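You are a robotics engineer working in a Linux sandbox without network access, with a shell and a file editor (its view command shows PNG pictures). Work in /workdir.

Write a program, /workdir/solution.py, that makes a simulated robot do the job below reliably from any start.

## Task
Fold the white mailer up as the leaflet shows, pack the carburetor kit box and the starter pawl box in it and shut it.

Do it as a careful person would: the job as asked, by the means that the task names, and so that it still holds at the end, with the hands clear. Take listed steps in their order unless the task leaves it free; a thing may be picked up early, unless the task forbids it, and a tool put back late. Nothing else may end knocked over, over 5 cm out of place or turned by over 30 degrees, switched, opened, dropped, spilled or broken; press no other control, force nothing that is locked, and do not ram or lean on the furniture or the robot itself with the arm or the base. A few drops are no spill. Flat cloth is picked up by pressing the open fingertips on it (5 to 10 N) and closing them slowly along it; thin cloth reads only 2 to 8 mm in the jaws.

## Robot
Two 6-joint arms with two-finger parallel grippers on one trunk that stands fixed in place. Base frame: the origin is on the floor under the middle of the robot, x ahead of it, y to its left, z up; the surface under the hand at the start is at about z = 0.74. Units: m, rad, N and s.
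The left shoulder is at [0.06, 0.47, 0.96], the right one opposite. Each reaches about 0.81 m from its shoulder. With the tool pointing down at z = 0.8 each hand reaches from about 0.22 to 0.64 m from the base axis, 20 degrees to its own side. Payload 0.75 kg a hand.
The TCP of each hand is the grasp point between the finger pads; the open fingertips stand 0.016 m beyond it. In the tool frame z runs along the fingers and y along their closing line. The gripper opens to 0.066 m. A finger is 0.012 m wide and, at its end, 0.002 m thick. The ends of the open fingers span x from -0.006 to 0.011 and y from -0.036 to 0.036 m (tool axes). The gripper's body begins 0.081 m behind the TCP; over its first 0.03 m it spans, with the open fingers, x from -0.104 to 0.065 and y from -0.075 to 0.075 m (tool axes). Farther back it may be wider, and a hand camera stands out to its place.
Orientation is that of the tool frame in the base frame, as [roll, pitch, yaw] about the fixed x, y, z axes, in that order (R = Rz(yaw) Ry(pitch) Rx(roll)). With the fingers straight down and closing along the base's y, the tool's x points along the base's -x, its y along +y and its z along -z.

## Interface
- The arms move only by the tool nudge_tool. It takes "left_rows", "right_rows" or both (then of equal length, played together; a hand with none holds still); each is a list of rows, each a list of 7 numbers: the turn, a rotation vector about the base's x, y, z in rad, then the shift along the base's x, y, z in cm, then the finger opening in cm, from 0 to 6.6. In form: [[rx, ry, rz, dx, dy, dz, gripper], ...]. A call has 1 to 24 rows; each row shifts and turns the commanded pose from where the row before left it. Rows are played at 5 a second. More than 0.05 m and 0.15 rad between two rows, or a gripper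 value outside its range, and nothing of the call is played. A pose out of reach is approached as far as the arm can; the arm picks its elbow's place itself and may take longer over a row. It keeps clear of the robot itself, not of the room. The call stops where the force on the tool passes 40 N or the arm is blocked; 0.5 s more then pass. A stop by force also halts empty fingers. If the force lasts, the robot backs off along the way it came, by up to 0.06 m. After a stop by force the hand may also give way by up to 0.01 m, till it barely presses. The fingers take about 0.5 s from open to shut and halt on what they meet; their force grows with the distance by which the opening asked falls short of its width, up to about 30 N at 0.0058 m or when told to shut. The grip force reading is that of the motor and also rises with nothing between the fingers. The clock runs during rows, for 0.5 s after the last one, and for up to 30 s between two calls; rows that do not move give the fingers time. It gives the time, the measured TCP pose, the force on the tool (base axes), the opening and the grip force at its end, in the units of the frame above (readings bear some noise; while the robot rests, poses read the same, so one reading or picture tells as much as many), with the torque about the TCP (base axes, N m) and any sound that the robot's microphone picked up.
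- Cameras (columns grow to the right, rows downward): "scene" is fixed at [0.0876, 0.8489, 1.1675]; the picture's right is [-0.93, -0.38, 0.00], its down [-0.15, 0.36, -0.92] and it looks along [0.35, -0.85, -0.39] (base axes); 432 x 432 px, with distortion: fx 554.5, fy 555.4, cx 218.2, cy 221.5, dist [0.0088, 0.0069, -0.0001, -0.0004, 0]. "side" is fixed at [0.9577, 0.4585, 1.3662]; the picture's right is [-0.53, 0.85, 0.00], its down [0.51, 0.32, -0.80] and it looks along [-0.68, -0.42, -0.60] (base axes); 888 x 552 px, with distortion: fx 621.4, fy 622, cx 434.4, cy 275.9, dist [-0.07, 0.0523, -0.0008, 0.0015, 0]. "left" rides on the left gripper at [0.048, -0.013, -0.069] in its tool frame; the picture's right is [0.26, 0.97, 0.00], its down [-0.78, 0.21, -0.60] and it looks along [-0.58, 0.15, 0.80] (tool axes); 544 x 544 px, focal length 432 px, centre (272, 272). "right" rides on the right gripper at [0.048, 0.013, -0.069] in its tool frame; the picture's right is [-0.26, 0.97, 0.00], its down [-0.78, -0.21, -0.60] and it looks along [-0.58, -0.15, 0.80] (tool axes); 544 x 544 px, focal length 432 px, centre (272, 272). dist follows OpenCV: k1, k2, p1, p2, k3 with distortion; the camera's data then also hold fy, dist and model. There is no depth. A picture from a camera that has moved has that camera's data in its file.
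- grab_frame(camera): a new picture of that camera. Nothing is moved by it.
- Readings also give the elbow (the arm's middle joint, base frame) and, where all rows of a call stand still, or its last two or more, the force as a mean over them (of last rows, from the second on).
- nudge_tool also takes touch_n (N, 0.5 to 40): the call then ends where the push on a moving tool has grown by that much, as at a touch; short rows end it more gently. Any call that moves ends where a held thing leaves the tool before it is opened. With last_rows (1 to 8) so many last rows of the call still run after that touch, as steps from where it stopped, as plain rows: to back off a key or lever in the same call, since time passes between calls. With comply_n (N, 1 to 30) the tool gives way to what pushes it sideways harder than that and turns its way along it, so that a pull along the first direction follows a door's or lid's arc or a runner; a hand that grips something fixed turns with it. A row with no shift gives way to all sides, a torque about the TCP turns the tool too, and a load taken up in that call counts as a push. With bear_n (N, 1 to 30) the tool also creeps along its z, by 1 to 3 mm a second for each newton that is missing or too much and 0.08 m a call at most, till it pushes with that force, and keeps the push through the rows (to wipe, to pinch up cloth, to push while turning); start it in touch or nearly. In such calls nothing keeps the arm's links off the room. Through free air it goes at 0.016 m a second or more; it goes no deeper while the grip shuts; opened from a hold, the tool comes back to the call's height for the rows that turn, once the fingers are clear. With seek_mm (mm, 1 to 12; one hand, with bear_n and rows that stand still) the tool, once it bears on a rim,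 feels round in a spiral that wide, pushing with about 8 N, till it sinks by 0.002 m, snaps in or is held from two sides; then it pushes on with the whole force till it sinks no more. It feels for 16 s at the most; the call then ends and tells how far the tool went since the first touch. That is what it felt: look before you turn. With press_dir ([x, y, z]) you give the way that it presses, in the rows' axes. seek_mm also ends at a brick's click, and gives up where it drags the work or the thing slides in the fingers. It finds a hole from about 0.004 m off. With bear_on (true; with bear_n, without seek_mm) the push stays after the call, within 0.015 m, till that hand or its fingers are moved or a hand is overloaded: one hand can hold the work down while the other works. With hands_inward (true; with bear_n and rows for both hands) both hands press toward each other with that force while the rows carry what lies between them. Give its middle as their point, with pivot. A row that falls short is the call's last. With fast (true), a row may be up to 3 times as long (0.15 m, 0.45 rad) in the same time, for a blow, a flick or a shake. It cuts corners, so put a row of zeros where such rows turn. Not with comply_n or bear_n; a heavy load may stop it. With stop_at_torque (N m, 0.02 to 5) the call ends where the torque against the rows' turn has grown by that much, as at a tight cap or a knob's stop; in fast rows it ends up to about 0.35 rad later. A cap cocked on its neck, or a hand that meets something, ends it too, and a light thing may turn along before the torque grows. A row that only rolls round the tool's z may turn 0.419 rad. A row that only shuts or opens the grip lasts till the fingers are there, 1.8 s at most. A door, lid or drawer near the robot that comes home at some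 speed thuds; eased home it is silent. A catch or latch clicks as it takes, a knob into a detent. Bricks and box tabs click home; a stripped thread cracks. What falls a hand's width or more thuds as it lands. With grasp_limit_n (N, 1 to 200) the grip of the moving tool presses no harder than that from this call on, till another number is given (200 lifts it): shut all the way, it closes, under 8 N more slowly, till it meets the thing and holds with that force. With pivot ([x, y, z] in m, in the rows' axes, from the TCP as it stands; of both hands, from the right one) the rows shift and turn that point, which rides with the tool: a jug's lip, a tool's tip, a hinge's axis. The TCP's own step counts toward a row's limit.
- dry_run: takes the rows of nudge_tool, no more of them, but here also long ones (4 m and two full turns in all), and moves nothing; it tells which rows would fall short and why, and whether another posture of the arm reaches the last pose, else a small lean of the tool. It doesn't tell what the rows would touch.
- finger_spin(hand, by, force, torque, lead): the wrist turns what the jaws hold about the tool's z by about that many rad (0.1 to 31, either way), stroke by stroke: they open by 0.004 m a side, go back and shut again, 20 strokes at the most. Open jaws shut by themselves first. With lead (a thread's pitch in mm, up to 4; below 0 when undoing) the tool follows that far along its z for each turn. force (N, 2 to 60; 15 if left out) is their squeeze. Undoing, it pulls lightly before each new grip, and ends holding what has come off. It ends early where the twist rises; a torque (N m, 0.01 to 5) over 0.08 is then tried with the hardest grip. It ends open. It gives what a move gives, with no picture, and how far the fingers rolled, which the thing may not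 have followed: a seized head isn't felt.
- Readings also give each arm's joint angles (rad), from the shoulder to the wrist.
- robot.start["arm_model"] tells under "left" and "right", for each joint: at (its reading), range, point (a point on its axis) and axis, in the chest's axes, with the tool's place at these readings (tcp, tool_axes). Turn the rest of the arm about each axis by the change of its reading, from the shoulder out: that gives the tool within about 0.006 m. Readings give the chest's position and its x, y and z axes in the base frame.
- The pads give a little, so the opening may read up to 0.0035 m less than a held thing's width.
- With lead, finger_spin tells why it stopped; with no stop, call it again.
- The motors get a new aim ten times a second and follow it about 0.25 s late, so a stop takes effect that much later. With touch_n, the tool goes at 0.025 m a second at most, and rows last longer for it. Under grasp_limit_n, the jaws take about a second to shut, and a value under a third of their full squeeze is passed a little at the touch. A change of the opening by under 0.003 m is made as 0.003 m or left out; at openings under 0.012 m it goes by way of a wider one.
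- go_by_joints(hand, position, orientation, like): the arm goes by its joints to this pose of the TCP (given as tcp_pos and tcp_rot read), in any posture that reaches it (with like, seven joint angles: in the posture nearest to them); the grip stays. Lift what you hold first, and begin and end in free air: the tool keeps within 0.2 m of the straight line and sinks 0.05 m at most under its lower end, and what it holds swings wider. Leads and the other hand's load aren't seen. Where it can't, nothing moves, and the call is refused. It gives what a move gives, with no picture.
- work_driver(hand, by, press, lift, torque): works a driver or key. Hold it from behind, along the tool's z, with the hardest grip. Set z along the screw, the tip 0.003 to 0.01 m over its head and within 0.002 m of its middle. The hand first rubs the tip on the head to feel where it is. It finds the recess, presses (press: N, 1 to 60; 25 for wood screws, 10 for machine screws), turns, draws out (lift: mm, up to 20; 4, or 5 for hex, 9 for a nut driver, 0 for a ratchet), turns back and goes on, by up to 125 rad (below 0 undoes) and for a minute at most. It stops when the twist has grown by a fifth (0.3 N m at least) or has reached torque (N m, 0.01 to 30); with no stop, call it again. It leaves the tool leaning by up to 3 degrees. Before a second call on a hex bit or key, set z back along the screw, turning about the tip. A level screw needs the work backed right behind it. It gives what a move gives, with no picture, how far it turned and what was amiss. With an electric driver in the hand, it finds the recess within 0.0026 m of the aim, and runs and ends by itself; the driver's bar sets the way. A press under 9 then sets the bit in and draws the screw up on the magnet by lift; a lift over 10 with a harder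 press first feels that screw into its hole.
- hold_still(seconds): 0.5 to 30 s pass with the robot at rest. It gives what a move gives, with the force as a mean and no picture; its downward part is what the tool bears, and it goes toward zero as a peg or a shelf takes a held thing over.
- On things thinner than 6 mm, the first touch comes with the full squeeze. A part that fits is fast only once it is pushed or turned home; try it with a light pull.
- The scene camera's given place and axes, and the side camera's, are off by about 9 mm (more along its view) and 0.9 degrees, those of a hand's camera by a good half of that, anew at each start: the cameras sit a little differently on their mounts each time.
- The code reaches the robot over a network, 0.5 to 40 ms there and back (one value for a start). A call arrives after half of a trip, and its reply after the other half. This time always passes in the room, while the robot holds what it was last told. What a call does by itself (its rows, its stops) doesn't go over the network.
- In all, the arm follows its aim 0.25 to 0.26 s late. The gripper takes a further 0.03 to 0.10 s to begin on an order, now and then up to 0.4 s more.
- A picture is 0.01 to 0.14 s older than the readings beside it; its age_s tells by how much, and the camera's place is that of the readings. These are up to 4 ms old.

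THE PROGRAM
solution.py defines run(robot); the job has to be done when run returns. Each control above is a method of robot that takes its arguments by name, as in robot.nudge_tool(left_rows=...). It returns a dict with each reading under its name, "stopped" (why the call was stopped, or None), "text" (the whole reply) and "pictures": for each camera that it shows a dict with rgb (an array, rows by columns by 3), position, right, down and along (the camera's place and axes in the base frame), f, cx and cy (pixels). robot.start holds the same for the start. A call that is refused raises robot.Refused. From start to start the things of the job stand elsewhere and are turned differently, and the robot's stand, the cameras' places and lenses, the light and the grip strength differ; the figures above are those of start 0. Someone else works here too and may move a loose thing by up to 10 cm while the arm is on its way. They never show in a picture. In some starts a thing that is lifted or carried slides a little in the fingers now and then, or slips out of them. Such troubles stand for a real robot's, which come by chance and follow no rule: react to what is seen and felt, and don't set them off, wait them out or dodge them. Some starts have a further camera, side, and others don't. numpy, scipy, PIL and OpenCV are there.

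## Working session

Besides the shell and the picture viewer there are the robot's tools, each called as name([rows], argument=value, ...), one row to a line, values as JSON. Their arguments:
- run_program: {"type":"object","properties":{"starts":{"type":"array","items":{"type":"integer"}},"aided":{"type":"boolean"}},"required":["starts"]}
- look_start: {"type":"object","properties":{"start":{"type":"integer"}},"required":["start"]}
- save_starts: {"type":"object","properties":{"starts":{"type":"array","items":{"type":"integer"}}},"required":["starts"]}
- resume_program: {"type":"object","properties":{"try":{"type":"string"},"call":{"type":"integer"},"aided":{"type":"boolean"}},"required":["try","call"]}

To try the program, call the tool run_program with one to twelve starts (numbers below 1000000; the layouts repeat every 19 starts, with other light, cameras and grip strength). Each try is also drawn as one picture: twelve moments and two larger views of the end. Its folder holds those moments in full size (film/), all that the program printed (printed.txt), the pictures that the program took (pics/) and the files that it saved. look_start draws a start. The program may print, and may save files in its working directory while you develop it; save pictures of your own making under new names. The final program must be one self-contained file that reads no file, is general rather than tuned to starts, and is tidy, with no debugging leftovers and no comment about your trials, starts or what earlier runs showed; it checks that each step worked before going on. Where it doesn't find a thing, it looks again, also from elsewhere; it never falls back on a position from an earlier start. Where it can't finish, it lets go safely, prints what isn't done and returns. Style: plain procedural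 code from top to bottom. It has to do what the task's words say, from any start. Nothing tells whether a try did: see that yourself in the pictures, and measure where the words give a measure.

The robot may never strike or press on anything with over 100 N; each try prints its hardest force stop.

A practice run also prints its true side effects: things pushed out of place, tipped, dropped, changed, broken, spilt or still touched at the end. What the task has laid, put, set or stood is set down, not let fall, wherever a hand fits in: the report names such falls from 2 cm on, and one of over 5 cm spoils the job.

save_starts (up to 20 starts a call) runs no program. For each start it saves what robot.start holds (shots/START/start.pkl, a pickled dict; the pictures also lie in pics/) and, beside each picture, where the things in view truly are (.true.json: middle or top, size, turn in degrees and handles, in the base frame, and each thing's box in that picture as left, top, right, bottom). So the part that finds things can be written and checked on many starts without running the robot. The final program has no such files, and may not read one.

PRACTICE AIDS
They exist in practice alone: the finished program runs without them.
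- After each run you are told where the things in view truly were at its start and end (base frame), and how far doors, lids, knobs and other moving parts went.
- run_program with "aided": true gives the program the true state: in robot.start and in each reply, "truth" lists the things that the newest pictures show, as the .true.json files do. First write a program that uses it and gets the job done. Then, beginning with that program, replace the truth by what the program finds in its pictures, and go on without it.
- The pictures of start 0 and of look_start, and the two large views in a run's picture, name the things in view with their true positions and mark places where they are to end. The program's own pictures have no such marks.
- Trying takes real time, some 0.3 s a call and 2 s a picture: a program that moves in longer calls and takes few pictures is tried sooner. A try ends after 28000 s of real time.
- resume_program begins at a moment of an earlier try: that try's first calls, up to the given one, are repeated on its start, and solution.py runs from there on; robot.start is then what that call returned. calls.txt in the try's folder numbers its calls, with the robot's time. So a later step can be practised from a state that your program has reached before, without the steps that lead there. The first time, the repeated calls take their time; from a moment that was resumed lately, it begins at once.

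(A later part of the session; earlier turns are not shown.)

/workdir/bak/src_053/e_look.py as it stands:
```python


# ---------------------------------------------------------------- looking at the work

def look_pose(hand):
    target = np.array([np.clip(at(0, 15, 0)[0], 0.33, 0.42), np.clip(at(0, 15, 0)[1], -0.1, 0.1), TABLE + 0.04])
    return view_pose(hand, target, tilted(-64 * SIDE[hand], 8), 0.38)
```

```bash
cd /workdir; cat src/e_look.py
```

```text
# ---------------------------------------------------------------- edges in pictures

def edge_view(picture):
    """A picture made ready for fitting: its camera, its slopes, and how edge-like each pixel is in eight directions."""
    rgb = picture["rgb"].astype(np.float32)
    logs = cv2.GaussianBlur(np.log(rgb[..., ::2] + 15), (0, 0), 0.9)
    slopes = [cv2.Sobel(logs, -1, 1, 0) / 8, cv2.Sobel(logs, -1, 0, 1) / 8]
    dark = cv2.morphologyEx((cv2.blur(rgb.max(2), (3, 3)) < 48).astype(np.uint8), cv2.MORPH_OPEN, np.ones((7, 7)))
    hidden = finger_mask(picture) | cv2.dilate(dark, np.ones((7, 7))) * (picture["name"] in FIXED)
    total = (slopes[0] ** 2 + slopes[1] ** 2).sum(2)
    fine, coarse = [], []
    for angle in np.arange(8) * np.pi / 8:
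        power = ((slopes[0] * np.cos(angle) + slopes[1] * np.sin(angle)) ** 2).sum(2)
        edge = power / (power + 0.05 ** 2) * (power / (total + 1e-9)) ** 6 * (hidden == 0)
        edge = cv2.GaussianBlur(edge, (0, 0), 0.8)
        fine.append(cv2.GaussianBlur(cv2.dilate(edge, np.ones((3, 3))), (0, 0), 1.0))
        coarse.append(cv2.GaussianBlur(cv2.dilate(edge, np.ones((7, 7))), (0, 0), 2.5))
    return dict(picture=picture, camera=camera_of(picture), slopes=slopes, hidden=hidden, charts=np.array([fine, coarse]))


def in_view(view, points, tangents):
    """Where edge points fall in a picture, the edges' normals there, and whether the picture shows that place."""
    uv = project(points, view["camera"], view["picture"])
    along = project(points + tangents * 1e-3, view["camera"], view["picture"]) - uv
    normals = along[..., ::-1] * [1, -1] / (np.linalg.norm(along, axis=-1, keepdims=True) + 1e-9)
    shown = inside(uv, view["picture"], 4)
    cells = np.round(uv * shown[..., None]).astype(int)
    return uv, normals, shown & (view["hidden"][cells[..., 1], cells[..., 0]] == 0)


def support(view, points, tangents, level=0):
    """For each edge point: how edge-like the picture is there, whether it is shown, and a number for its pixel cell."""
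    uv, normals, shown = in_view(view, points, tangents)
    u, v = np.moveaxis(np.round(uv * shown[..., None]).astype(int), -1, 0)
    way = np.round(np.arctan2(normals[..., 1], normals[..., 0]) * 8 / np.pi).astype(int) % 8
    return view["charts"][level][way, v, u], shown, (u // 5 * 1000 + v // 5) * 2 + way // 4


def nearest_steps(view, uv, normals, signs, reach):
    """The offsets (px) along the normals to the best steps: rising for sign 1, falling for -1, either for 0."""
    s = np.arange(-reach - 1, reach + 1.1, 0.5)
    spots = (uv[:, None] + normals[:, None] * s[:, None]).astype(np.float32)
    slope = sum(cv2.remap(view["slopes"][k], spots, None, cv2.INTER_LINEAR) * normals[:, k, None, None] for k in (0, 1))
    steep = np.linalg.norm(slope, axis=2) * (slope.sum(2) * signs[:, None] >= 0)
    peaks = (steep[:, 1:-1] >= steep[:, :-2]) & (steep[:, 1:-1] > steep[:, 2:])
    best = np.argmax(peaks * np.minimum(steep[:, 1:-1], 0.15) * np.exp(-0.7 * (s[1:-1] / reach) ** 2), axis=1)
    rows = np.arange(len(best))
    before, top, after = (steep[rows, best + k] for k in range(3))
    return s[best + 1] + 0.25 * (after - before) / np.maximum(2 * top - before - after, 1e-6), top * peaks[rows, best]


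def refine(views, x, spread, lines, seen_lines, reaches):
    """Move the figures x, and the cameras a little, till a thing's lines lie on the steps in the pictures.

    lines(x) gives points and tangents; seen_lines(view, x) picks (index, sign, weight) for one picture.
    """
    count, prior = len(x), x
    slack = np.array([[0.001] * 3 + [0.003] * 3] * len(views)).ravel()
    spread, state = np.r_[spread, slack], np.zeros(count + len(slack))
    cameras = [view["camera"] for view in views]

    def moved(k, change):
        return cameras[k][0] + change[:3], rot(change[3:]) @ cameras[k][1]

    for reach in reaches:
        points, tangents = lines(x)
        nudged = np.array([lines(x + step)[0] for step in np.diag(spread[:count] * 0.01)])
        normal, pull = np.eye(len(state)), -state
        for k, view in enumerate(views):
            own = slice(count + 6 * k, count + 6 * k + 6)
            change = (state * spread)[own]
            view["camera"] = moved(k, change)
            index, signs, weights = seen_lines(view, x)
            uv, normals, shown = in_view(view, points[index], tangents[index])
            if not shown.any():
                continue
            offsets, steep = nearest_steps(view, uv * shown[:, None], normals, signs, reach)
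            weights = weights * shown * steep ** 2 / (steep ** 2 + 0.04 ** 2) / (1 + (offsets / (0.35 * reach)) ** 2) / 4
            rates = np.zeros((len(state), len(index)))
            rates[:count] = ((project(nudged[:, index], view["camera"], view["picture"]) - uv) * normals).sum(2) * 100
            rates[own] = [((project(points[index], moved(k, change + step), view["picture"]) - uv) * normals).sum(1) * 100
                          for step in np.diag(spread[own] * 0.01)]
            normal, pull = normal + rates * weights @ rates.T, pull + rates @ (weights * offsets)
        state = state + np.linalg.solve(normal, pull)
        x = prior + (state * spread)[:count]
    for k, view in enumerate(views):
        view["camera"] = cameras[k]
    return x


# ---------------------------------------------------------------- the mailer in pictures

NAMES = list(PANELS)


def panel_edges(step):
    """Points along all cut edges and creases: panel number, place (m), tangent, and whether it is a crease."""
    rows = []
    for number, (parent, point, axis, outline) in enumerate(PANELS.values()):
        for a, b in zip(np.array(outline), np.roll(outline, -1, 0)):
            along, count = unit(b - a), max(round(np.linalg.norm(b - a) / step), 1)
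            for p in a + (b - a) * (np.arange(count)[:, None] + 0.5) / count:
                beyond = on_blank(LABELS, p + [along[1], -along[0]])
                other = NAMES[beyond] if beyond < 255 else ""
                if not other or PANELS[other][0] != NAMES[number]:
                    rows.append([number, *p / 1000, 0, *along, 0, other == parent])
    rows = np.array(rows)
    return rows[:, 0].astype(int), rows[:, 1:4], rows[:, 4:7], rows[:, 7] > 0


EDGE_PANEL, EDGE_POINT, EDGE_WAY, CREASE = panel_edges(5)
EDGE_PARENT = np.array([NAMES.index(panel[0] or "floor") for panel in PANELS.values()])[EDGE_PANEL]


def figures():
    """The mailer's place and its folds as one vector."""
    return np.r_[NOW["place"], [NOW["folds"][name] for name in NAMES[1:]]]


def posed(x):
    """The panels' frames, the edge points and their tangents, for these figures."""
    R, t = map(np.array, zip(*panel_frames(x[:3], dict(zip(NAMES[1:], x[3:]))).values()))
    return (R, t, np.einsum("nij,nj->ni", R[EDGE_PANEL], EDGE_POINT) + t[EDGE_PANEL],
            np.einsum("nij,nj->ni", R[EDGE_PANEL], EDGE_WAY))


def unhidden(camera, R, t, points):
    """Which edge points no panel hides from a camera. Creases count where they are bent toward it."""
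    eye = np.einsum("pi,pij->pj", camera[0] - t, R)
    heights = R[:, :, 2] @ points.T - (R[:, :, 2] * t).sum(1)[:, None]
    panel, point = np.nonzero(heights * np.sign(eye[:, 2:]) < -0.001)
    local = np.einsum("ni,nij->nj", points[point] - t[panel], R[panel])
    crossing = local + (eye[panel] - local) * (local[:, 2:] / (local[:, 2:] - eye[panel, 2:]))
    seen = np.ones(len(points), bool)
    seen[point[on_blank(LABELS, crossing * 1000) == panel]] = False
    bent = (R[EDGE_PANEL, :, 2] * R[EDGE_PARENT, :, 2]).sum(1) < 0.85
    return seen & (~CREASE | bent & (np.minimum(eye[EDGE_PANEL, 2], eye[EDGE_PARENT, 2]) < 0))


def mailer_score(views, x, level=0):
    """How well the pictures bear out these figures: edges that are there count for them, missing ones against."""
    R, t, points, tangents = posed(x)
    score = count = 0
    for view in views:
        seen = unhidden(view["camera"], R, t, points)
        value, shown, cells = support(view, points[seen], tangents[seen], level)
        first = np.unique(cells[shown], return_index=True)[1]
        weights = np.where(CREASE[seen][shown][first], 0.5, 1)
        score, count = score + weights @ (value[shown][first] - 0.3), count + weights.sum()
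    return score, count


def mailer_lines(x):
    """Both corner lines of each cut edge, inner face first; for creases the outer corner."""
    R, _, points, tangents = posed(x)
    faces = np.where(CREASE[:, None], (R[EDGE_PANEL, :, 2] + R[EDGE_PARENT, :, 2]) * 0.7, R[EDGE_PANEL, :, 2]) * CARD / 2
    return np.vstack([points + faces, points - faces]), np.vstack([tangents, -tangents])


def seen_mailer_lines(view, x):
    """A cut edge that faces the camera is a dark band between two steps; any other shows one step."""
    R, t, points, tangents = posed(x)
    seen = unhidden(view["camera"], R, t, points)
    toward = view["camera"][0] - points
    inner = (toward * R[EDGE_PANEL, :, 2]).sum(1) > 0
    width = (toward * np.cross(tangents, R[EDGE_PANEL, :, 2])).sum(1) / (toward ** 2).sum(1) * CARD * view["picture"]["f"]
    band = ~CREASE & (width > 0.8)
    index = np.flatnonzero(np.r_[seen & ~CREASE & (inner | band), seen & (CREASE | ~inner | band)])
    edge = index % len(points)
    return index, band[edge], np.where(CREASE[edge], 0.2, np.where(band[edge], 0.7, 1))


def best_place(views, x, distance, degrees, sure):
    """The figures with the place that fits the sure edges best, within a distance and a turn."""
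    R, t, points, tangents = posed(x)
    shifts = np.pad(lattice([-distance] * 2, [distance] * 2, max(0.005, distance / 18)), ((0, 0), (0, 1)))
    turns = np.radians(np.linspace(-degrees, degrees, int(degrees / 2.5) * 2 + 1))
    scores = np.zeros((len(turns), len(shifts)))
    for view in views:
        picked = np.flatnonzero(unhidden(view["camera"], R, t, points) & sure & ~CREASE)[::3]
        for k, spin in enumerate(rot(EZ * angle) for angle in turns):
            moved = (points[picked] - t[0]) @ spin.T + t[0] + shifts[:, None]
            value, shown, _ = support(view, moved, tangents[picked] @ spin.T, 1)
            scores[k] += ((value - 0.3) * shown).sum(1)
    k, i = np.unravel_index(scores.argmax(), scores.shape)
    return np.r_[x[:2] + shifts[i, :2], x[2] + turns[k], x[3:]]


def scan_fold(views, x, name, expected, price, level):
    """The figures with the angle of one fold that fits best; leaving the expected angle has a price."""
    k = NAMES.index(name) + 2
    low, high = {"ear": (-60, 150), "wing": (-24, 150), "flap": (-9, 130)}.get(name.split()[-1], (-3, 115))
    step = 1.5 if name in ("back", "lid") else 3

    def worth(angle):
        return mailer_score(views, np.r_[x[:k], angle, x[k + 1:]], level)[0] - price * min(abs(angle - expected[k]) / 20, 1)

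    best = max([x[k], *np.arange(low, high, 2 * step)], key=worth)
    return np.r_[x[:k], max(best + step * np.array([0, -1, 1, -0.5, 0.5]), key=worth), x[k + 1:]]


def lineage(name):
    return [name] + lineage(PANELS[name][0]) if name else []


def fit_mailer(views, expected, doubt, distance, degrees):
    """The mailer's figures as the pictures show them, and the share of its edges that they bear out."""
    sure = np.array([not set(lineage(name)) & set(doubt) for name in NAMES])[EDGE_PANEL]
    locked = [hand + part for hand in SIDE if expected[NAMES.index(hand + " outer") + 2] > 85
              for part in (" front ear", " back ear", " top", " inner")]
    free = [name for name in NAMES[1:] if name not in locked]
    spread = np.r_[0.01, 0.01, 0.1, [8 if name in free else 0.3 for name in NAMES[1:]]]
    x = best_place(views, expected, distance, degrees, sure)
    for level, reaches in ((1, (7, 5, 4)), (0, (4, 3, 2.5, 2))):
        for name in free:
            x = scan_fold(views, x, name, expected, 4 if name in doubt else 10, level)
        x = refine(views, x, spread, mailer_lines, seen_mailer_lines, reaches)
    score, count = mailer_score(views, x)
    return x, score / max(count, 1) + 0.3


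def look_pose(hand, azimuth=-64, distance=0.38):
    x, y, _ = at(0, 15, 0)
    target = np.array([np.clip(x, 0.33, 0.42), np.clip(y, -0.1, 0.1), TABLE + 0.04])
    return view_pose(hand, target, tilted(azimuth * SIDE[hand], 8), distance)


def look(*doubt):
    """Find the mailer's place and folds anew; doubt names the folds that were just worked on."""
    expected, views, best = figures(), [], (0.0, None)
    for azimuth, distance in ((-64, 0.38), (-40, 0.42)):
        for hand in outward(SIDE):
            fly_empty(hand, look_pose(hand, azimuth, distance))
        views = [edge_view(snap(name)) for name in (*SIDE, *FIXED) if name in SIDE or name in NOW]
        for reach, degrees in ((0.025, 8), (0.06, 25), (0.13, 50)):
            x, share = fit_mailer(views, expected, doubt, reach, degrees)
            best = max(best, (share, x), key=lambda found: found[0])
            trace(("fit", reach, round(share, 2)))
            if share > 0.55:
                break
        if best[0] > 0.52:
            break
    if best[0] < 0.45:
        raise Stuck("the mailer is not seen well enough")
    NOW["place"] = best[1][:3]
    NOW["folds"].update(zip(NAMES[1:], best[1][3:]))


# ---------------------------------------------------------------- the small boxes in pictures

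SIZES = {"carburetor kit box": np.array([0.085, 0.052, 0.018]), "starter pawl box": np.array([0.065, 0.042, 0.02])}


def box_colour(name, picture):
    """From 0 to 1: how much each pixel has of the blue or the orange of this box's print."""
    red, green, blue = np.moveaxis(np.log(cv2.GaussianBlur(picture["rgb"].astype(np.float32), (0, 0), 0.8) + 8), 2, 0)
    if name == "carburetor kit box":
        return np.clip((blue - red - 0.05) / 0.3, 0, 1) * (blue - green > 0.15)
    return np.clip((red - blue - 1.35) / 0.5, 0, 1) * (red - green > 0.62) * (green - blue > 0.6)


def box_edges(size):
    """Points on a box's twelve edges, their tangents, and the normals of the two faces that meet there."""
    rows = []
    for along, first, second in ((EX, EY, EZ), (EY, EZ, EX), (EZ, EX, EY)):
        for t in np.linspace(-0.42, 0.42, int(size @ along / 0.004)):
            rows += [[(along * t + (first * a + second * b) / 2) * size, along, first * a, second * b]
                     for a in (-1, 1) for b in (-1, 1)]
    return np.moveaxis(np.array(rows), 1, 0)


def box_edge_weights(edges, middle, axes, eye):
    """1 for a box's edges that face this eye, less for its lower ones, 0 for those behind it."""
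    points, _, first, second = edges
    toward = (eye - middle) @ axes - points
    return (np.maximum((toward * first).sum(1), (toward * second).sum(1)) > 0) * np.where(first[:, 2] + second[:, 2] > 0, 1, 0.4)


def fit_box(name, views, x, spread, pose_of):
    """Refine the figures x that set a box's pose. Also gives the share of its edges and colour that the pictures bear out."""
    edges = box_edges(SIZES[name])

    def lines(x):
        middle, axes = pose_of(x)
        return middle + edges[0] @ axes.T, edges[1] @ axes.T

    def seen_lines(view, x):
        weights = box_edge_weights(edges, *pose_of(x), view["camera"][0])
        return np.flatnonzero(weights), np.zeros(np.count_nonzero(weights)), weights[weights > 0]

    scale = views[0]["picture"]["f"] / np.linalg.norm(pose_of(x)[0] - views[0]["camera"][0]) / 1000
    x = refine(views, x, spread, lines, seen_lines, [max(round(reach * scale), 2) for reach in (3.5, 2.5, 1.5, 1, 1)])
    middle, axes = pose_of(x)
    top = middle + (lattice([-0.45, -0.45, 0.5], [0.45, 0.45, 0.5], 0.1) * SIZES[name]) @ axes.T
    borne = colour = weight = count = 0
    for view in views:
        value, shown, _ = support(view, *lines(x))
        weights = box_edge_weights(edges, middle, axes, view["camera"][0]) * shown
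        uv, _, shown = in_view(view, top, EX)
        borne, weight = borne + value @ weights, weight + weights.sum()
        colour, count = colour + sample(box_colour(name, view["picture"]), uv) @ shown, count + shown.sum()
    return x, borne / max(weight, 20) * min(colour / max(count, 40) / 0.2, 1)


def find_box(name, picture, near=None, reach=0.03):
    """A box that lies flat, in a hand's picture, anywhere on the table or near a point. None if it is not seen."""
    view, size = edge_view(picture), SIZES[name]
    colour, top = box_colour(name, picture) * (view["hidden"] == 0), TABLE + size[2]
    printed = np.maximum(colour, np.clip((paleness(picture["rgb"]) + 0.62) / 0.15, 0, 1))
    low, high = ([0.16, -0.62], [0.75, 0.56]) if near is None else (near[:2] - reach, near[:2] + reach)
    spots, patch = np.pad(lattice(low, high, 0.008), ((0, 0), (0, 1))) + EZ * top, lattice([-0.016, -0.016, 0], [0.016, 0.016, 0], 0.006)
    uv = project(spots[:, None] + patch, view["camera"], picture)
    amount = (sample(colour, uv) * inside(uv, picture)).mean(1)
    edges, face, found = box_edges(size), lattice([-0.43, -0.42, 0], [0.43, 0.42, 0], 0.12) * size, []
    while amount.max() > 0.12 and len(found) < 3:
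        seed = spots[amount.argmax()]
        amount[np.linalg.norm(spots - seed, axis=1) < 0.06] = 0
        places, choices = seed + np.pad(lattice([-0.033] * 2, [0.033] * 2, 0.003), ((0, 0), (0, 1))), []
        for yaw in np.radians(np.arange(0, 180, 5.0)):
            axes = rot(EZ * yaw)
            weights = box_edge_weights(edges, seed, axes, view["camera"][0])
            value, shown, _ = support(view, places[:, None] + (edges[0] - EZ * size / 2) @ axes.T, edges[1] @ axes.T, 1)
            uv, _, on_face = in_view(view, places[:, None] + face @ axes.T, EX)
            score = ((value - 0.3) * shown) @ weights / weights.sum() + ((sample(printed, uv) - 0.6) * on_face).mean(1)
            score += np.minimum((sample(colour, uv) * on_face).mean(1), 0.45)
            choices.append((score.max(), *places[score.argmax(), :2], yaw, top - size[2] / 2 + 0.001))
        found.append(fit_box(name, [view], np.array(max(choices)[1:]), np.array([0.005, 0.005, 0.08, 0.001]),
                             lambda x: (x[[0, 1, 3]], rot(EZ * x[2]))))
    x, share = max(found, key=lambda fit: fit[1], default=(None, 0))
    trace(("box", name[:4], round(share, 2)))
    return dict(middle=x[[0, 1, 3]], yaw=x[2], size=size) if share > 0.4 else None


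def picture_of(hand, target, distance):
    """A picture of a spot on the table from any pose that is free, or None."""
    for tilt in (-12, 5, -30):
        for veer in (0, -45, 45, -90, 90, -135, 135):
            pose = view_pose(hand, target, tilted(heading(hand, target) + veer * SIDE[hand], tilt), distance)
            if roomy(hand, pose):
                fly_empty(hand, pose)
                return snap(hand)
    return None


def look_for_box(name):
    """Find a small box: where it was last seen, or else by looking over the table, its usual side first."""
    side = 1 if name == "carburetor kit box" else -1
    spots = [(x, y * way) for way in (side, -side) for x, y in ((0.38, 0.33), (0.48, 0.2), (0.33, 0.14), (0.36, 0.47), (0.52, 0.38))]
    box = NOW["boxes"].get(name)
    for x, y in ([box["middle"][:2]] if box else []) + spots:
        hand = "left" if y > 0 else "right"
        park(OTHER[hand])
        picture = picture_of(hand, np.array([x, y, TABLE]), 0.34)
        box = picture and find_box(name, picture)
        if box:
            picture = picture_of(hand, box["middle"], 0.25)
            box = NOW["boxes"][name] = picture and find_box(name, picture, box["middle"]) or box
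            return box
    raise Stuck("the %s was not found" % name)
```

```bash
cd /workdir; cat src/f_fold.py
```

```text
# ---------------------------------------------------------------- hands on the mailer

def spot(hand, point, axes, finger=0.0):
    """A pose given for the mailer's right side, mirrored for the left hand.

    The point (mm) lies by finger from the middle of the jaws, along their closing line.
    """
    point = np.array(point, float) - axes[:, 1] * finger
    if hand == "left":
        point, axes = point * [-1, 1, 1], np.diag([-1, 1, 1]) @ axes @ np.diag([1, -1, 1])
    return pose_at(point, axes)


def raised(pose, height):
    return pose[0] + EZ * height / 1000, pose[1]


def drawn_back(pose, distance):
    return pose[0] - pose[1][:, 2] * distance / 1000, pose[1]


def lifted(pose, height):
    """Off a pressed place: straight up at first, then along a steep tool's own axis."""
    return drawn_back(raised(pose, 6), height - 6) if pose[1][2, 2] < -0.86 else raised(pose, height)


def touch_down(hand, pose):
    """Lower the hand to this pose, and on until it is held up. How much higher (mm) that was."""
    move(free=True, **{hand: lifted(pose, 20)})
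    move(step=5, free=True, **{hand: lifted(pose, 12)})
    move(step=5, **{hand: raised(pose, 6)})
    lag = min((tip(hand)[0] - pose[0])[2] * 1000 - 6, 2)
    for depth in (3.5, 6, 8.5, 11):
        move(step=4, **{hand: raised(pose, -depth)})
        height = (tip(hand)[0] - pose[0])[2] * 1000
        if height + depth > max(lag, 0) + 3:
            break
    return height


def hold_down(hand, x, y, axes, opening, force=12.0, height=40, z=4):
    """Press the card down with both fingertips."""
    pose = spot(hand, (x, y, z), axes)
    fly(hand, lifted(pose, height), opening)
    pose = ARM[hand]["held"] = raised(pose, touch_down(hand, pose))
    move(step=4, **{hand: pressed(hand, pose, -EZ * force)})


def hold_floor(hand, x, y, lean, force=18.0):
    hold_down(hand, x, y, turn(EX, lean) @ tilted(180, 0, -90), OPEN, force)


def let_go(hand, height=45):
    move(step=20, **{hand: [lifted(ARM[hand]["held"], 8), lifted(ARM[hand]["held"], height)]})


def pry(hand, edge, spin, radius, height, force):
    """Set one open finger on the table against a panel's side edge, push, and draw the edge up."""
    def at_edge(depth, z):
        return spot(hand, (edge[0] - depth, edge[1], z), tilted(180, 10, spin), -OPEN / 2 * np.sign(spin))

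    fly(hand, at_edge(-6, 40), OPEN)
    table = touch_down(hand, at_edge(-6, 0))
    way = unit(at_edge(1, 0)[0] - at_edge(0, 0)[0])
    push = (pressed(hand, at_edge(0, 0), way * force)[0] - at_edge(0, 0)[0]) @ way * 1000
    move(step=3, **{hand: [at_edge(-4, table - 2)] + [at_edge(push, table - 1.5)] * 3})
    trace(("in", round(push)), hand)
    move(step=2, **{hand: [at_edge(push * (1 - 0.5 * t * t) + radius - np.sqrt(radius ** 2 - (t * height) ** 2), t * height)
                           for t in (0.25, 0.5, 0.75, 1)]})
    trace("up", hand)
    move(step=8, **{hand: [at_edge(-12, height), at_edge(-12, height + 25)]})
    return table


def on_arc(x, hinge, radius, angle, behind=1.4):
    """A point on the outer face of a wall that turns about the level line Y = hinge."""
    c, s = np.cos(np.radians(angle)), np.sin(np.radians(angle))
    return np.array([x, hinge + np.sign(hinge) * (radius * c + behind * s), 1.4 + radius * s - behind * c])


def start_wall(hand, end):
    """Bend an ear of the front (end -1) or back wall (1) up, slide a finger on under the wall, and lift that."""
    def under(angle, out=0.0):
        axes = tilted(180, np.interp(angle, [6, 92], [55, 74]), 90 - max(end, 0) * 0.45 * max(angle - 20, 0))
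        point = on_arc(72 + out, 51.5 * end, 56, angle, 1.4 + 3 * np.sin(np.radians(angle)))
        return spot(hand, point, axes, -OPEN / 2)

    hold_floor(OTHER[hand], *((22, -12, 7) if end > 0 else (30, 4, 16)))
    pry(hand, (131.5, 72 if end > 0 else -88), 90 * end, 46.5, 33, 6.5)
    fly(hand, raised(under(3, 75), 30))
    move(free=True, step=10, **{hand: under(3, 75)})
    move(step=6, **{hand: [under(3, 12), under(6)]})
    trace("under", hand)
    move(step=6, **{hand: [under(angle) for angle in (18, 30, 45, 60, 75, 90, 100)]})
    NOW["reply"] = NOW["robot"].hold_still(seconds=3)
    trace("lift", hand)
    move(step=10, **{hand: [under(70), under(46), under(44, 75), raised(under(44, 75), 40)]})
    NOW["folds"].update({"back" if end > 0 else "front": 47, "%s %s ear" % (hand, "back" if end > 0 else "front"): 22})
    let_go(OTHER[hand])
    trace("out", hand)


def bend_wall(hand, on_wall, end, first, last):
    """Push a wall round its crease until the fingertips have come to the last angle, and keep it there a while.

    Each aim lies beyond the wall by as much as the soft arm fell short of the one before.
    """
    lead = np.zeros(3)
    for angle in [*np.linspace(first, last - 8, 7), *np.arange(last - 4, last + 16, 2)]:
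        pose = on_wall(angle)
        if not move(step=6, **{hand: (pose[0] + lead, pose[1])}):
            raise Stuck("the %s hand was held up" % hand)
        _, y, z = in_mailer(tip(hand)[0])
        if np.degrees(np.arctan2(z - 1.4, y * end - 51.5)) > last - 1:
            break
        if angle < last - 6:
            lead += pose[0] - tip(hand)[0]
            lead *= 0.02 / max(0.02, np.linalg.norm(lead))
    NOW["reply"] = NOW["robot"].hold_still(seconds=4)
    trace(("flat", angle), hand)


def hold_side(hand):
    hold_down(hand, 146, 0, tilted(180, 38, 0), OPEN, 22)


def flatten_back():
    """Fold the back wall far down over the floor by its lid, so that it springs back to upright."""
    def on_lid(angle, out=0.0):
        slope = np.radians(angle + np.interp(angle, [34, 125, 150], [0, 6, 0]))
        up = np.interp(angle, [105, 150], [32, -6])
        point = on_arc(55, 51.5, 69.2, angle, 0) + [0, up * np.cos(slope) + 4 * np.sin(slope), up * np.sin(slope) - 4 * np.cos(slope)]
        axes = tilted(np.interp(angle, [90, 150], [195, 180]), np.interp(angle, [35, 60, 90, 150], [77, 82, 70, 42]), 0)
        return spot("right", point - unit(axes[:, 2] * [1, 1, 0]) * out, axes)

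    first = min(NOW["folds"]["back"] - 6, 70)
    hold_side("left")
    fly("right", raised(on_lid(first, 95), 15), 0)
    move(free=True, step=10, right=on_lid(first, 95))
    move(step=10, right=on_lid(first))
    bend_wall("right", on_lid, 1, first + 14, 146 if first < 60 else 151)
    move(step=12, right=[on_lid(angle) for angle in (145, 130, 110, 90, 76)] + [on_lid(74, 80)])
    NOW["folds"].update({"back": 89, "lid": 2, "left back ear": -28, "right back ear": -28})
    let_go("left")
    trace("out", "right")


def flatten_front():
    """Fold the front wall far down over the floor, so that it springs back to upright."""
    def on_front(angle):
        axes = turn(EX, np.interp(angle, [50, 150], [5, 24])) @ tilted(180, 0, -90)
        point = on_arc(-15, -51.5, np.interp(angle, [40, 60, 140], [64, 58, 54]), angle, np.interp(angle, [40, 90, 175], [12, 7, 3]))
        return spot("right", point, axes)

    first = min(NOW["folds"]["front"] - 12, 60)
    hold_side("left")
    start = on_front(first)
    start = (start[0] + at(0, -14, 0) - at(0, 0, 0), start[1])
    fly("right", raised(start, 30), 0)
    move(free=True, step=10, right=start)
    bend_wall("right", on_front, -1, first + 4, 152 if first < 55 else 156)
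    move(step=10, right=[on_front(angle) for angle in (140, 120, 100, 75)] + [raised(on_front(68), 70)])
    NOW["folds"].update({"front": 89, "left front ear": -20, "right front ear": -20})
    let_go("left")
    trace("out", "right")


def on_panel(name, folds, x, y, behind):
    """A point (mm, in the mailer's frame) behind a panel, with these folds changed, and the way to push it on."""
    R, t = panel_frames(np.zeros(3), {**NOW["folds"], **folds})[name]
    return R @ [x, y, -behind] + (t - EZ * TABLE) * 1000, R[:, 2]


def stage_of(hand, point, axes, finger, opening, force):
    """One finger (+1 or -1 along the closing line) at a point, pushing with a force given in the mailer's frame."""
    return (spot(hand, point, axes, finger * opening / 2), float(opening),
            rot(EZ * NOW["place"][2]) @ (force * np.array([-SIDE[hand], 1, 1])))


def sweep(hand, stages, most=0.016):
    """Push through (pose, opening, force) stages, aiming beyond each by as much as the arm fell short of the last."""
    lead = np.zeros(3)
    for pose, opening, force in stages:
        aim = pressed(hand, pose, force)
        if not move(step=6, grips={hand: opening}, **{hand: (aim[0] + lead, pose[1])}):
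            raise Stuck("the %s hand was held up" % hand)
        lead = 0.5 * lead + 0.7 * (pose[0] - tip(hand)[0])
        lead *= most / max(most, np.linalg.norm(lead))
        trace(round(opening), hand)


def fold_ear(hand, end):
    """Sweep an ear in with one finger, then pinch it flat on its wall, so that it springs back to square."""
    wall = "back" if end > 0 else "front"
    ear = "right %s ear" % wall

    def stage(angle, reach, behind, spare, force):
        height = np.interp(angle, [45, 100], [13, 33 if end > 0 else 24])
        axes = tilted(177, np.interp(angle, [45, 100], [50, 66])) if end > 0 else tilted(184, 46)
        point, way = on_panel(ear, {ear: angle}, 85 + reach, (51 + height) * end, behind)
        point[2] = height
        opening = (on_panel(wall, {}, 60, (51 + height) * end, spare)[0] - point)[1] * end
        return stage_of(hand, point, axes, end, np.clip(opening, 14 * (angle < 170), OPEN), way * force)

    first, stand = min(NOW["folds"]["%s %s ear" % (hand, wall)], 80), NOW["folds"][wall]
    hold_floor(OTHER[hand], 20, 2, 15, 22)
    start, opening, _ = stage(first - 8, 34, 22 if first < 30 else 12, 18 * (first > 30), 0)
    fly(hand, drawn_back(start, 50), opening)
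    move(free=True, **{hand: start})
    sweep(hand, [stage(*figures) for figures in ((-10, 36, 10, 18, 2), (15, 36, 6, 18, 3), (45, 36, 4, 18, 3), (75, 35, 3, 18, 2.5),
                                                 (100, 34, 3, 10, 2.5), (125, 33, 3, 4, 2), (150, 31, 3, 2, 1)) if figures[0] > first])
    move(step=6, grips={hand: 0}, **{hand: stage(178, 30, 3, 2, 0)[0]})
    NOW["reply"] = NOW["robot"].hold_still(seconds=3)
    trace("pinch", hand)
    NOW["folds"][wall] = 91  # let go from the inner side, the wall rests more upright
    for pose, opening, _ in (stage(140, 33, 5, 1.4, 0), stage(92, 38, 8, 1.4, 0), stage(92, 38, 8, 16, 0)):
        move(step=8, grips={hand: opening}, **{hand: pose})
        trace(round(opening), hand)
    move(**{hand: drawn_back(pose, 60)})
    NOW["folds"].update({wall: max(stand, 86), "%s %s ear" % (hand, wall): 98})
    let_go(OTHER[hand], 90)
    trace("out", hand)


def on_side(hand, rise, roll, reach, axes, finger, opening, force, inward=0.0, y=-17):
    point, way = on_panel("right inner", {"right outer": rise, "right top": roll / 2, "right inner": roll / 2}, 164.1 + reach, y, 1.4)
    if opening is None:
        opening = np.clip(90 + np.interp(roll, [90, 150], [12, 1]) - point[0], 0, OPEN)
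    return stage_of(hand, point, axes, finger, opening, way * force + np.cross(way, EY) * inward)


def front_grip(hand, x=45, tilt=22):
    return spot(hand, on_panel("front", {}, x, -101, 0)[0], turn(EX, 90 - NOW["folds"]["front"]) @ tilted(180, tilt, 0))


def take_front(hand):
    """Pinch the raised front wall."""
    pose = front_grip(hand)
    fly(hand, raised(pose, 40), 40)
    move(free=True, step=10, **{hand: pose})
    grip(options={"grasp_limit_n": 200}, **{hand: 0})
    trace(gap(hand), hand)
    ARM[hand]["held"] = pose


def leave_front(hand):
    stand = NOW["folds"]["front"]
    NOW["folds"]["front"] = 91
    move(step=6, **{hand: [ARM[hand]["held"], front_grip(hand)]})
    grip(**{hand: 30})
    move(**{hand: raised(front_grip(hand), 45)})
    NOW["folds"]["front"] = stand


def raise_side(hand):
    """Tip the mailer up by its front wall, put a finger under a side, and push that up and over against the ears."""
    def stage(rise, roll, reach, tilt, force):
        return on_side(hand, rise, roll, reach, tilted(180, tilt, 90), -1, OPEN, force)

    def tipped(degrees):
        R, hinge = turn(at(1000, 0, 0) - at(0, 0, 0), -degrees), at(0, 51.5, 0)
        return hinge + R @ (held[0] - hinge), R @ held[1]

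    holder = OTHER[hand]
    take_front(holder)
    held = ARM[holder]["held"]
    fly(hand, raised(stage(2, 0, 88, 50, 0)[0], 30), OPEN)
    move(free=True, step=10, **{hand: stage(2, 0, 88, 50, 0)[0]})
    move(step=8, **{holder: [tipped(9), tipped(18)]})
    trace("tipped", holder, hand)
    move(step=8, **{hand: stage(2, 0, 52, 50, 0)[0]})
    trace("under", hand)
    move(step=6, **{holder: [tipped(9), held, pressed(holder, held, -EZ * 9)], hand: [stage(rise, 0, 52, 51, 0)[0] for rise in (5, 8, 10)]})
    trace("down", holder, hand)
    sweep(hand, [stage(*figures) for figures in ((28, 0, 52, 52, 1), (48, 0, 50, 55, 1.5), (70, 0, 50, 58, 1.5), (90, 3, 50, 60, 2),
                                                 (92, 25, 50, 60, 4), (92, 50, 50, 60, 4), (92, 70, 50, 63, 3.5))])
    NOW["reply"] = NOW["robot"].hold_still(seconds=2)
    back = [stage(*figures)[0] for figures in ((92, 40, 52, 60, 0), (70, 25, 55, 60, 0), (42, 22, 55, 58, 0))]
    move(step=12, **{hand: back + [drawn_back(back[-1], 50)]})
    NOW["folds"].update({hand + " outer": 48, hand + " top": 29, hand + " inner": 2})
    leave_front(holder)
    trace("out", hand)


def hold_astride(hand):
    hold_down(hand, 94, 3, turn(EX, 16) @ tilted(180, -3, -90), OPEN, 24, 90)


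def lock_side(hand):
    """Roll a raised side's inner half down over the ears, and pinch the two halves till the tab drops into its slot."""
    def axes(tilt):
        return turn(EX, 16) @ tilted(180, tilt, -90)

    def stage(rise, roll, reach, tilt, opening, force):
        return on_side(hand, rise, roll, reach, axes(tilt), -1, opening, force, y=0)

    def on_outer(rise, spare, force):
        point, way = on_panel("right outer", {"right outer": rise}, 88.2 + np.interp(rise, [52, 91], [64, 52]), 0, 1.4)
        return stage_of(hand, point + EX * spare, axes(19), 1, OPEN, way * force)

    hold_astride(OTHER[hand])
    if NOW["folds"][hand + " inner"] < 30:
        start = stage(38, 20, 52, 12, OPEN, 0)[0]
        fly(hand, (start[0] + (spot(hand, (12, 0, 0), axes(0))[0] - at(0, 0, 0)), start[1]), OPEN)
        sweep(hand, [stage(*figures) for figures in ((62, 30, 52, 15, OPEN, 1.5), (88, 36, 52, 18, OPEN, 2), (92, 55, 48, 18, OPEN, 3),
                                                     (92, 76, 45, 16, OPEN, 3.5), (92, 98, 48, 14, None, 3))])
    else:
        rise = NOW["folds"][hand + " outer"]
        start = on_outer(rise, 14, 0)[0]
        fly(hand, drawn_back(start, 50), OPEN)
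        move(free=True, step=10, **{hand: start})
        sweep(hand, [on_outer(angle, 0, 2) for angle in (60, 70, 80, 91) if angle > rise])
    sweep(hand, [stage(91, 120, 52, 11, None, 3), stage(90, 145, 56, 8, None, 2)])
    clicks = NOW["clicks"]
    for force in (9, 9, 14, 14):
        move(step=6, grips={hand: 34}, options={"grasp_limit_n": 200}, **{hand: spot(hand, (74, 0, 11), axes(0))})
        move(step=2.5, grips={hand: 0}, **{hand: spot(hand, (82, 0, 16), axes(0))})
        trace(("pinch", gap(hand)), hand)
        if gap(hand) < 13:
            move(step=3, **{hand: pressed(hand, (tip(hand)[0], ARM[hand]["goal"][1]), -EZ * force)})
            for limit in (10, 6, 3, 2):
                grip(5, {"grasp_limit_n": limit}, **{hand: 0})
                trace((limit, gap(hand)), hand)
        if NOW["clicks"] > clicks:
            break
    grip(3, {"grasp_limit_n": 200}, **{hand: 30})
    move(**{hand: drawn_back(spot(hand, (82, 0, 16), axes(0)), 85)})
    if NOW["clicks"] > clicks:
        top = spot(hand, (83, 0, 72), axes(0))
        move(grips={hand: 0}, **{hand: raised(top, 25)})
        top = raised(top, touch_down(hand, top))
        move(step=4, **{hand: pressed(hand, top, -EZ * 16)})
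        trace("top", hand)
        move(**{hand: [raised(top, 10), raised(top, 50)]})
    angles = (90, 90, 90, 90, 90) if NOW["clicks"] > clicks else (52, 41, 68, 88, 88)
    NOW["folds"].update(zip([hand + part for part in (" outer", " top", " inner", " front ear", " back ear")], angles))
    let_go(OTHER[hand], 90)
    trace("out", hand)


def outline_points(place):
    """The corners of all panels in the base frame, with the mailer at that place."""
    return np.vstack([t + PANEL_POINTS[name] @ R.T for name, (R, t) in panel_frames(place, NOW["folds"]).items()])


def on_the_way(start, goal, share):
    """A place part of the way to another, turning about the blank's middle and keeping off the leaflet."""
    def middle(yaw):
        return np.array([-np.sin(yaw), np.cos(yaw), 0]) * 0.06

    yaw = start[2] + share * ((goal[2] - start[2] + np.pi) % (2 * np.pi) - np.pi)
    place = (1 - share) * (start + middle(start[2])) + share * (goal + middle(goal[2])) - middle(yaw)
    place[2] = yaw
    x, _, z = outline_points(place).T
    return place - EX * max((x - NOW["leaflet"] - 0.3 * (z - TABLE)).max() + 0.005, 0)


def is_at(goal, distance=0.012, degrees=4.0):
    off = on_the_way(NOW["place"], goal, 1) - NOW["place"]
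    return np.hypot(*off[:2]) < distance and abs(off[2]) < np.radians(degrees)


def drag(goal):
    """Slide the mailer toward a place under the pressing fingertips of both hands, as far as they can go."""
    def pressing(hand, place, point):
        return np.array([*place[:2], TABLE]) + rot(EZ * place[2]) @ point / 1000, tilted(65 * SIDE[hand], 0)

    def fits(hand, point):
        poses = [pressing(hand, place, point) for place in places]
        return (off_card(point) < -14 and (NOW["folds"].get("back", 0) < 10 or point[1] < 10)
                and all(reachable(hand, pose) and 0.24 < pose[0][0] < NOW["leaflet"] - 0.07 for pose in poses))

    start, pairs = NOW["place"], []
    for share in (1.4, 1, 0.75, 0.5, 0.35, 0.2, 0.1):
        places = [on_the_way(start, goal, share * t) for t in (0, 0.25, 0.5, 0.75, 1)]
        if abs(places[-1][2] - start[2]) > np.radians(56):
            continue
        across = rot(-EZ * places[2][2]) @ EY * 100
        middles = sorted(lattice([-120, -60], [120, 160], 15), key=lambda p: np.hypot(p[0], p[1] - 25))
        pairs = ({hand: np.r_[middle, 4] + across * side for hand, side in SIDE.items()} for middle in middles)
        points = next((pair for pair in pairs if all(fits(hand, pair[hand]) for hand in SIDE)), None)
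        if points:
            break
    else:
        raise Stuck("the hands do not reach the mailer")
    park(*SIDE)
    for hand in SIDE:
        fly(hand, raised(pressing(hand, start, points[hand]), 40), 0)
    for hand in SIDE:
        points[hand][2] += touch_down(hand, pressing(hand, start, points[hand]))
    lead = {hand: np.zeros(3) for hand in SIDE}
    for count, place in enumerate([start] + places[1:] + places[-1:]):
        poses = {hand: pressing(hand, place, points[hand]) for hand in SIDE}
        move(step=8, **{hand: (pressed(hand, poses[hand], -EZ * 9)[0] + lead[hand], poses[hand][1]) for hand in SIDE})
        for hand in SIDE:
            lead[hand] = np.clip(lead[hand] + (poses[hand][0] - tip(hand)[0]) * [0.7, 0.7, 0] * (count > 0), -0.015, 0.015)
    NOW["place"] = places[-1]
    trace(("dragged", share), *SIDE)
    move(step=20, **{hand: [raised(poses[hand], height) for height in (10, 70)] for hand in SIDE})


def slide_by_wall(hand, place):
    """Take the raised front wall and slide the mailer to another place."""
    def on_wall():
        return spot(hand, on_panel("front", {}, 32, -98, 0)[0], turn(EX, 90 - NOW["folds"]["front"]) @ tilted(180, 0, 0))

    start = NOW["place"]
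    park(OTHER[hand])
    fly(hand, drawn_back(on_wall(), 50), 40)
    move(free=True, step=10, **{hand: on_wall()})
    grip(**{hand: 0})
    trace(gap(hand), hand)
    poses = []
    for t in (0.25, 0.5, 0.75, 1):
        NOW["place"] = on_the_way(start, place, t)
        poses.append(on_wall())
    move(step=8, **{hand: poses})
    trace("slid", hand)
    grip(**{hand: 30})
    move(**{hand: drawn_back(on_wall(), 50)})
```

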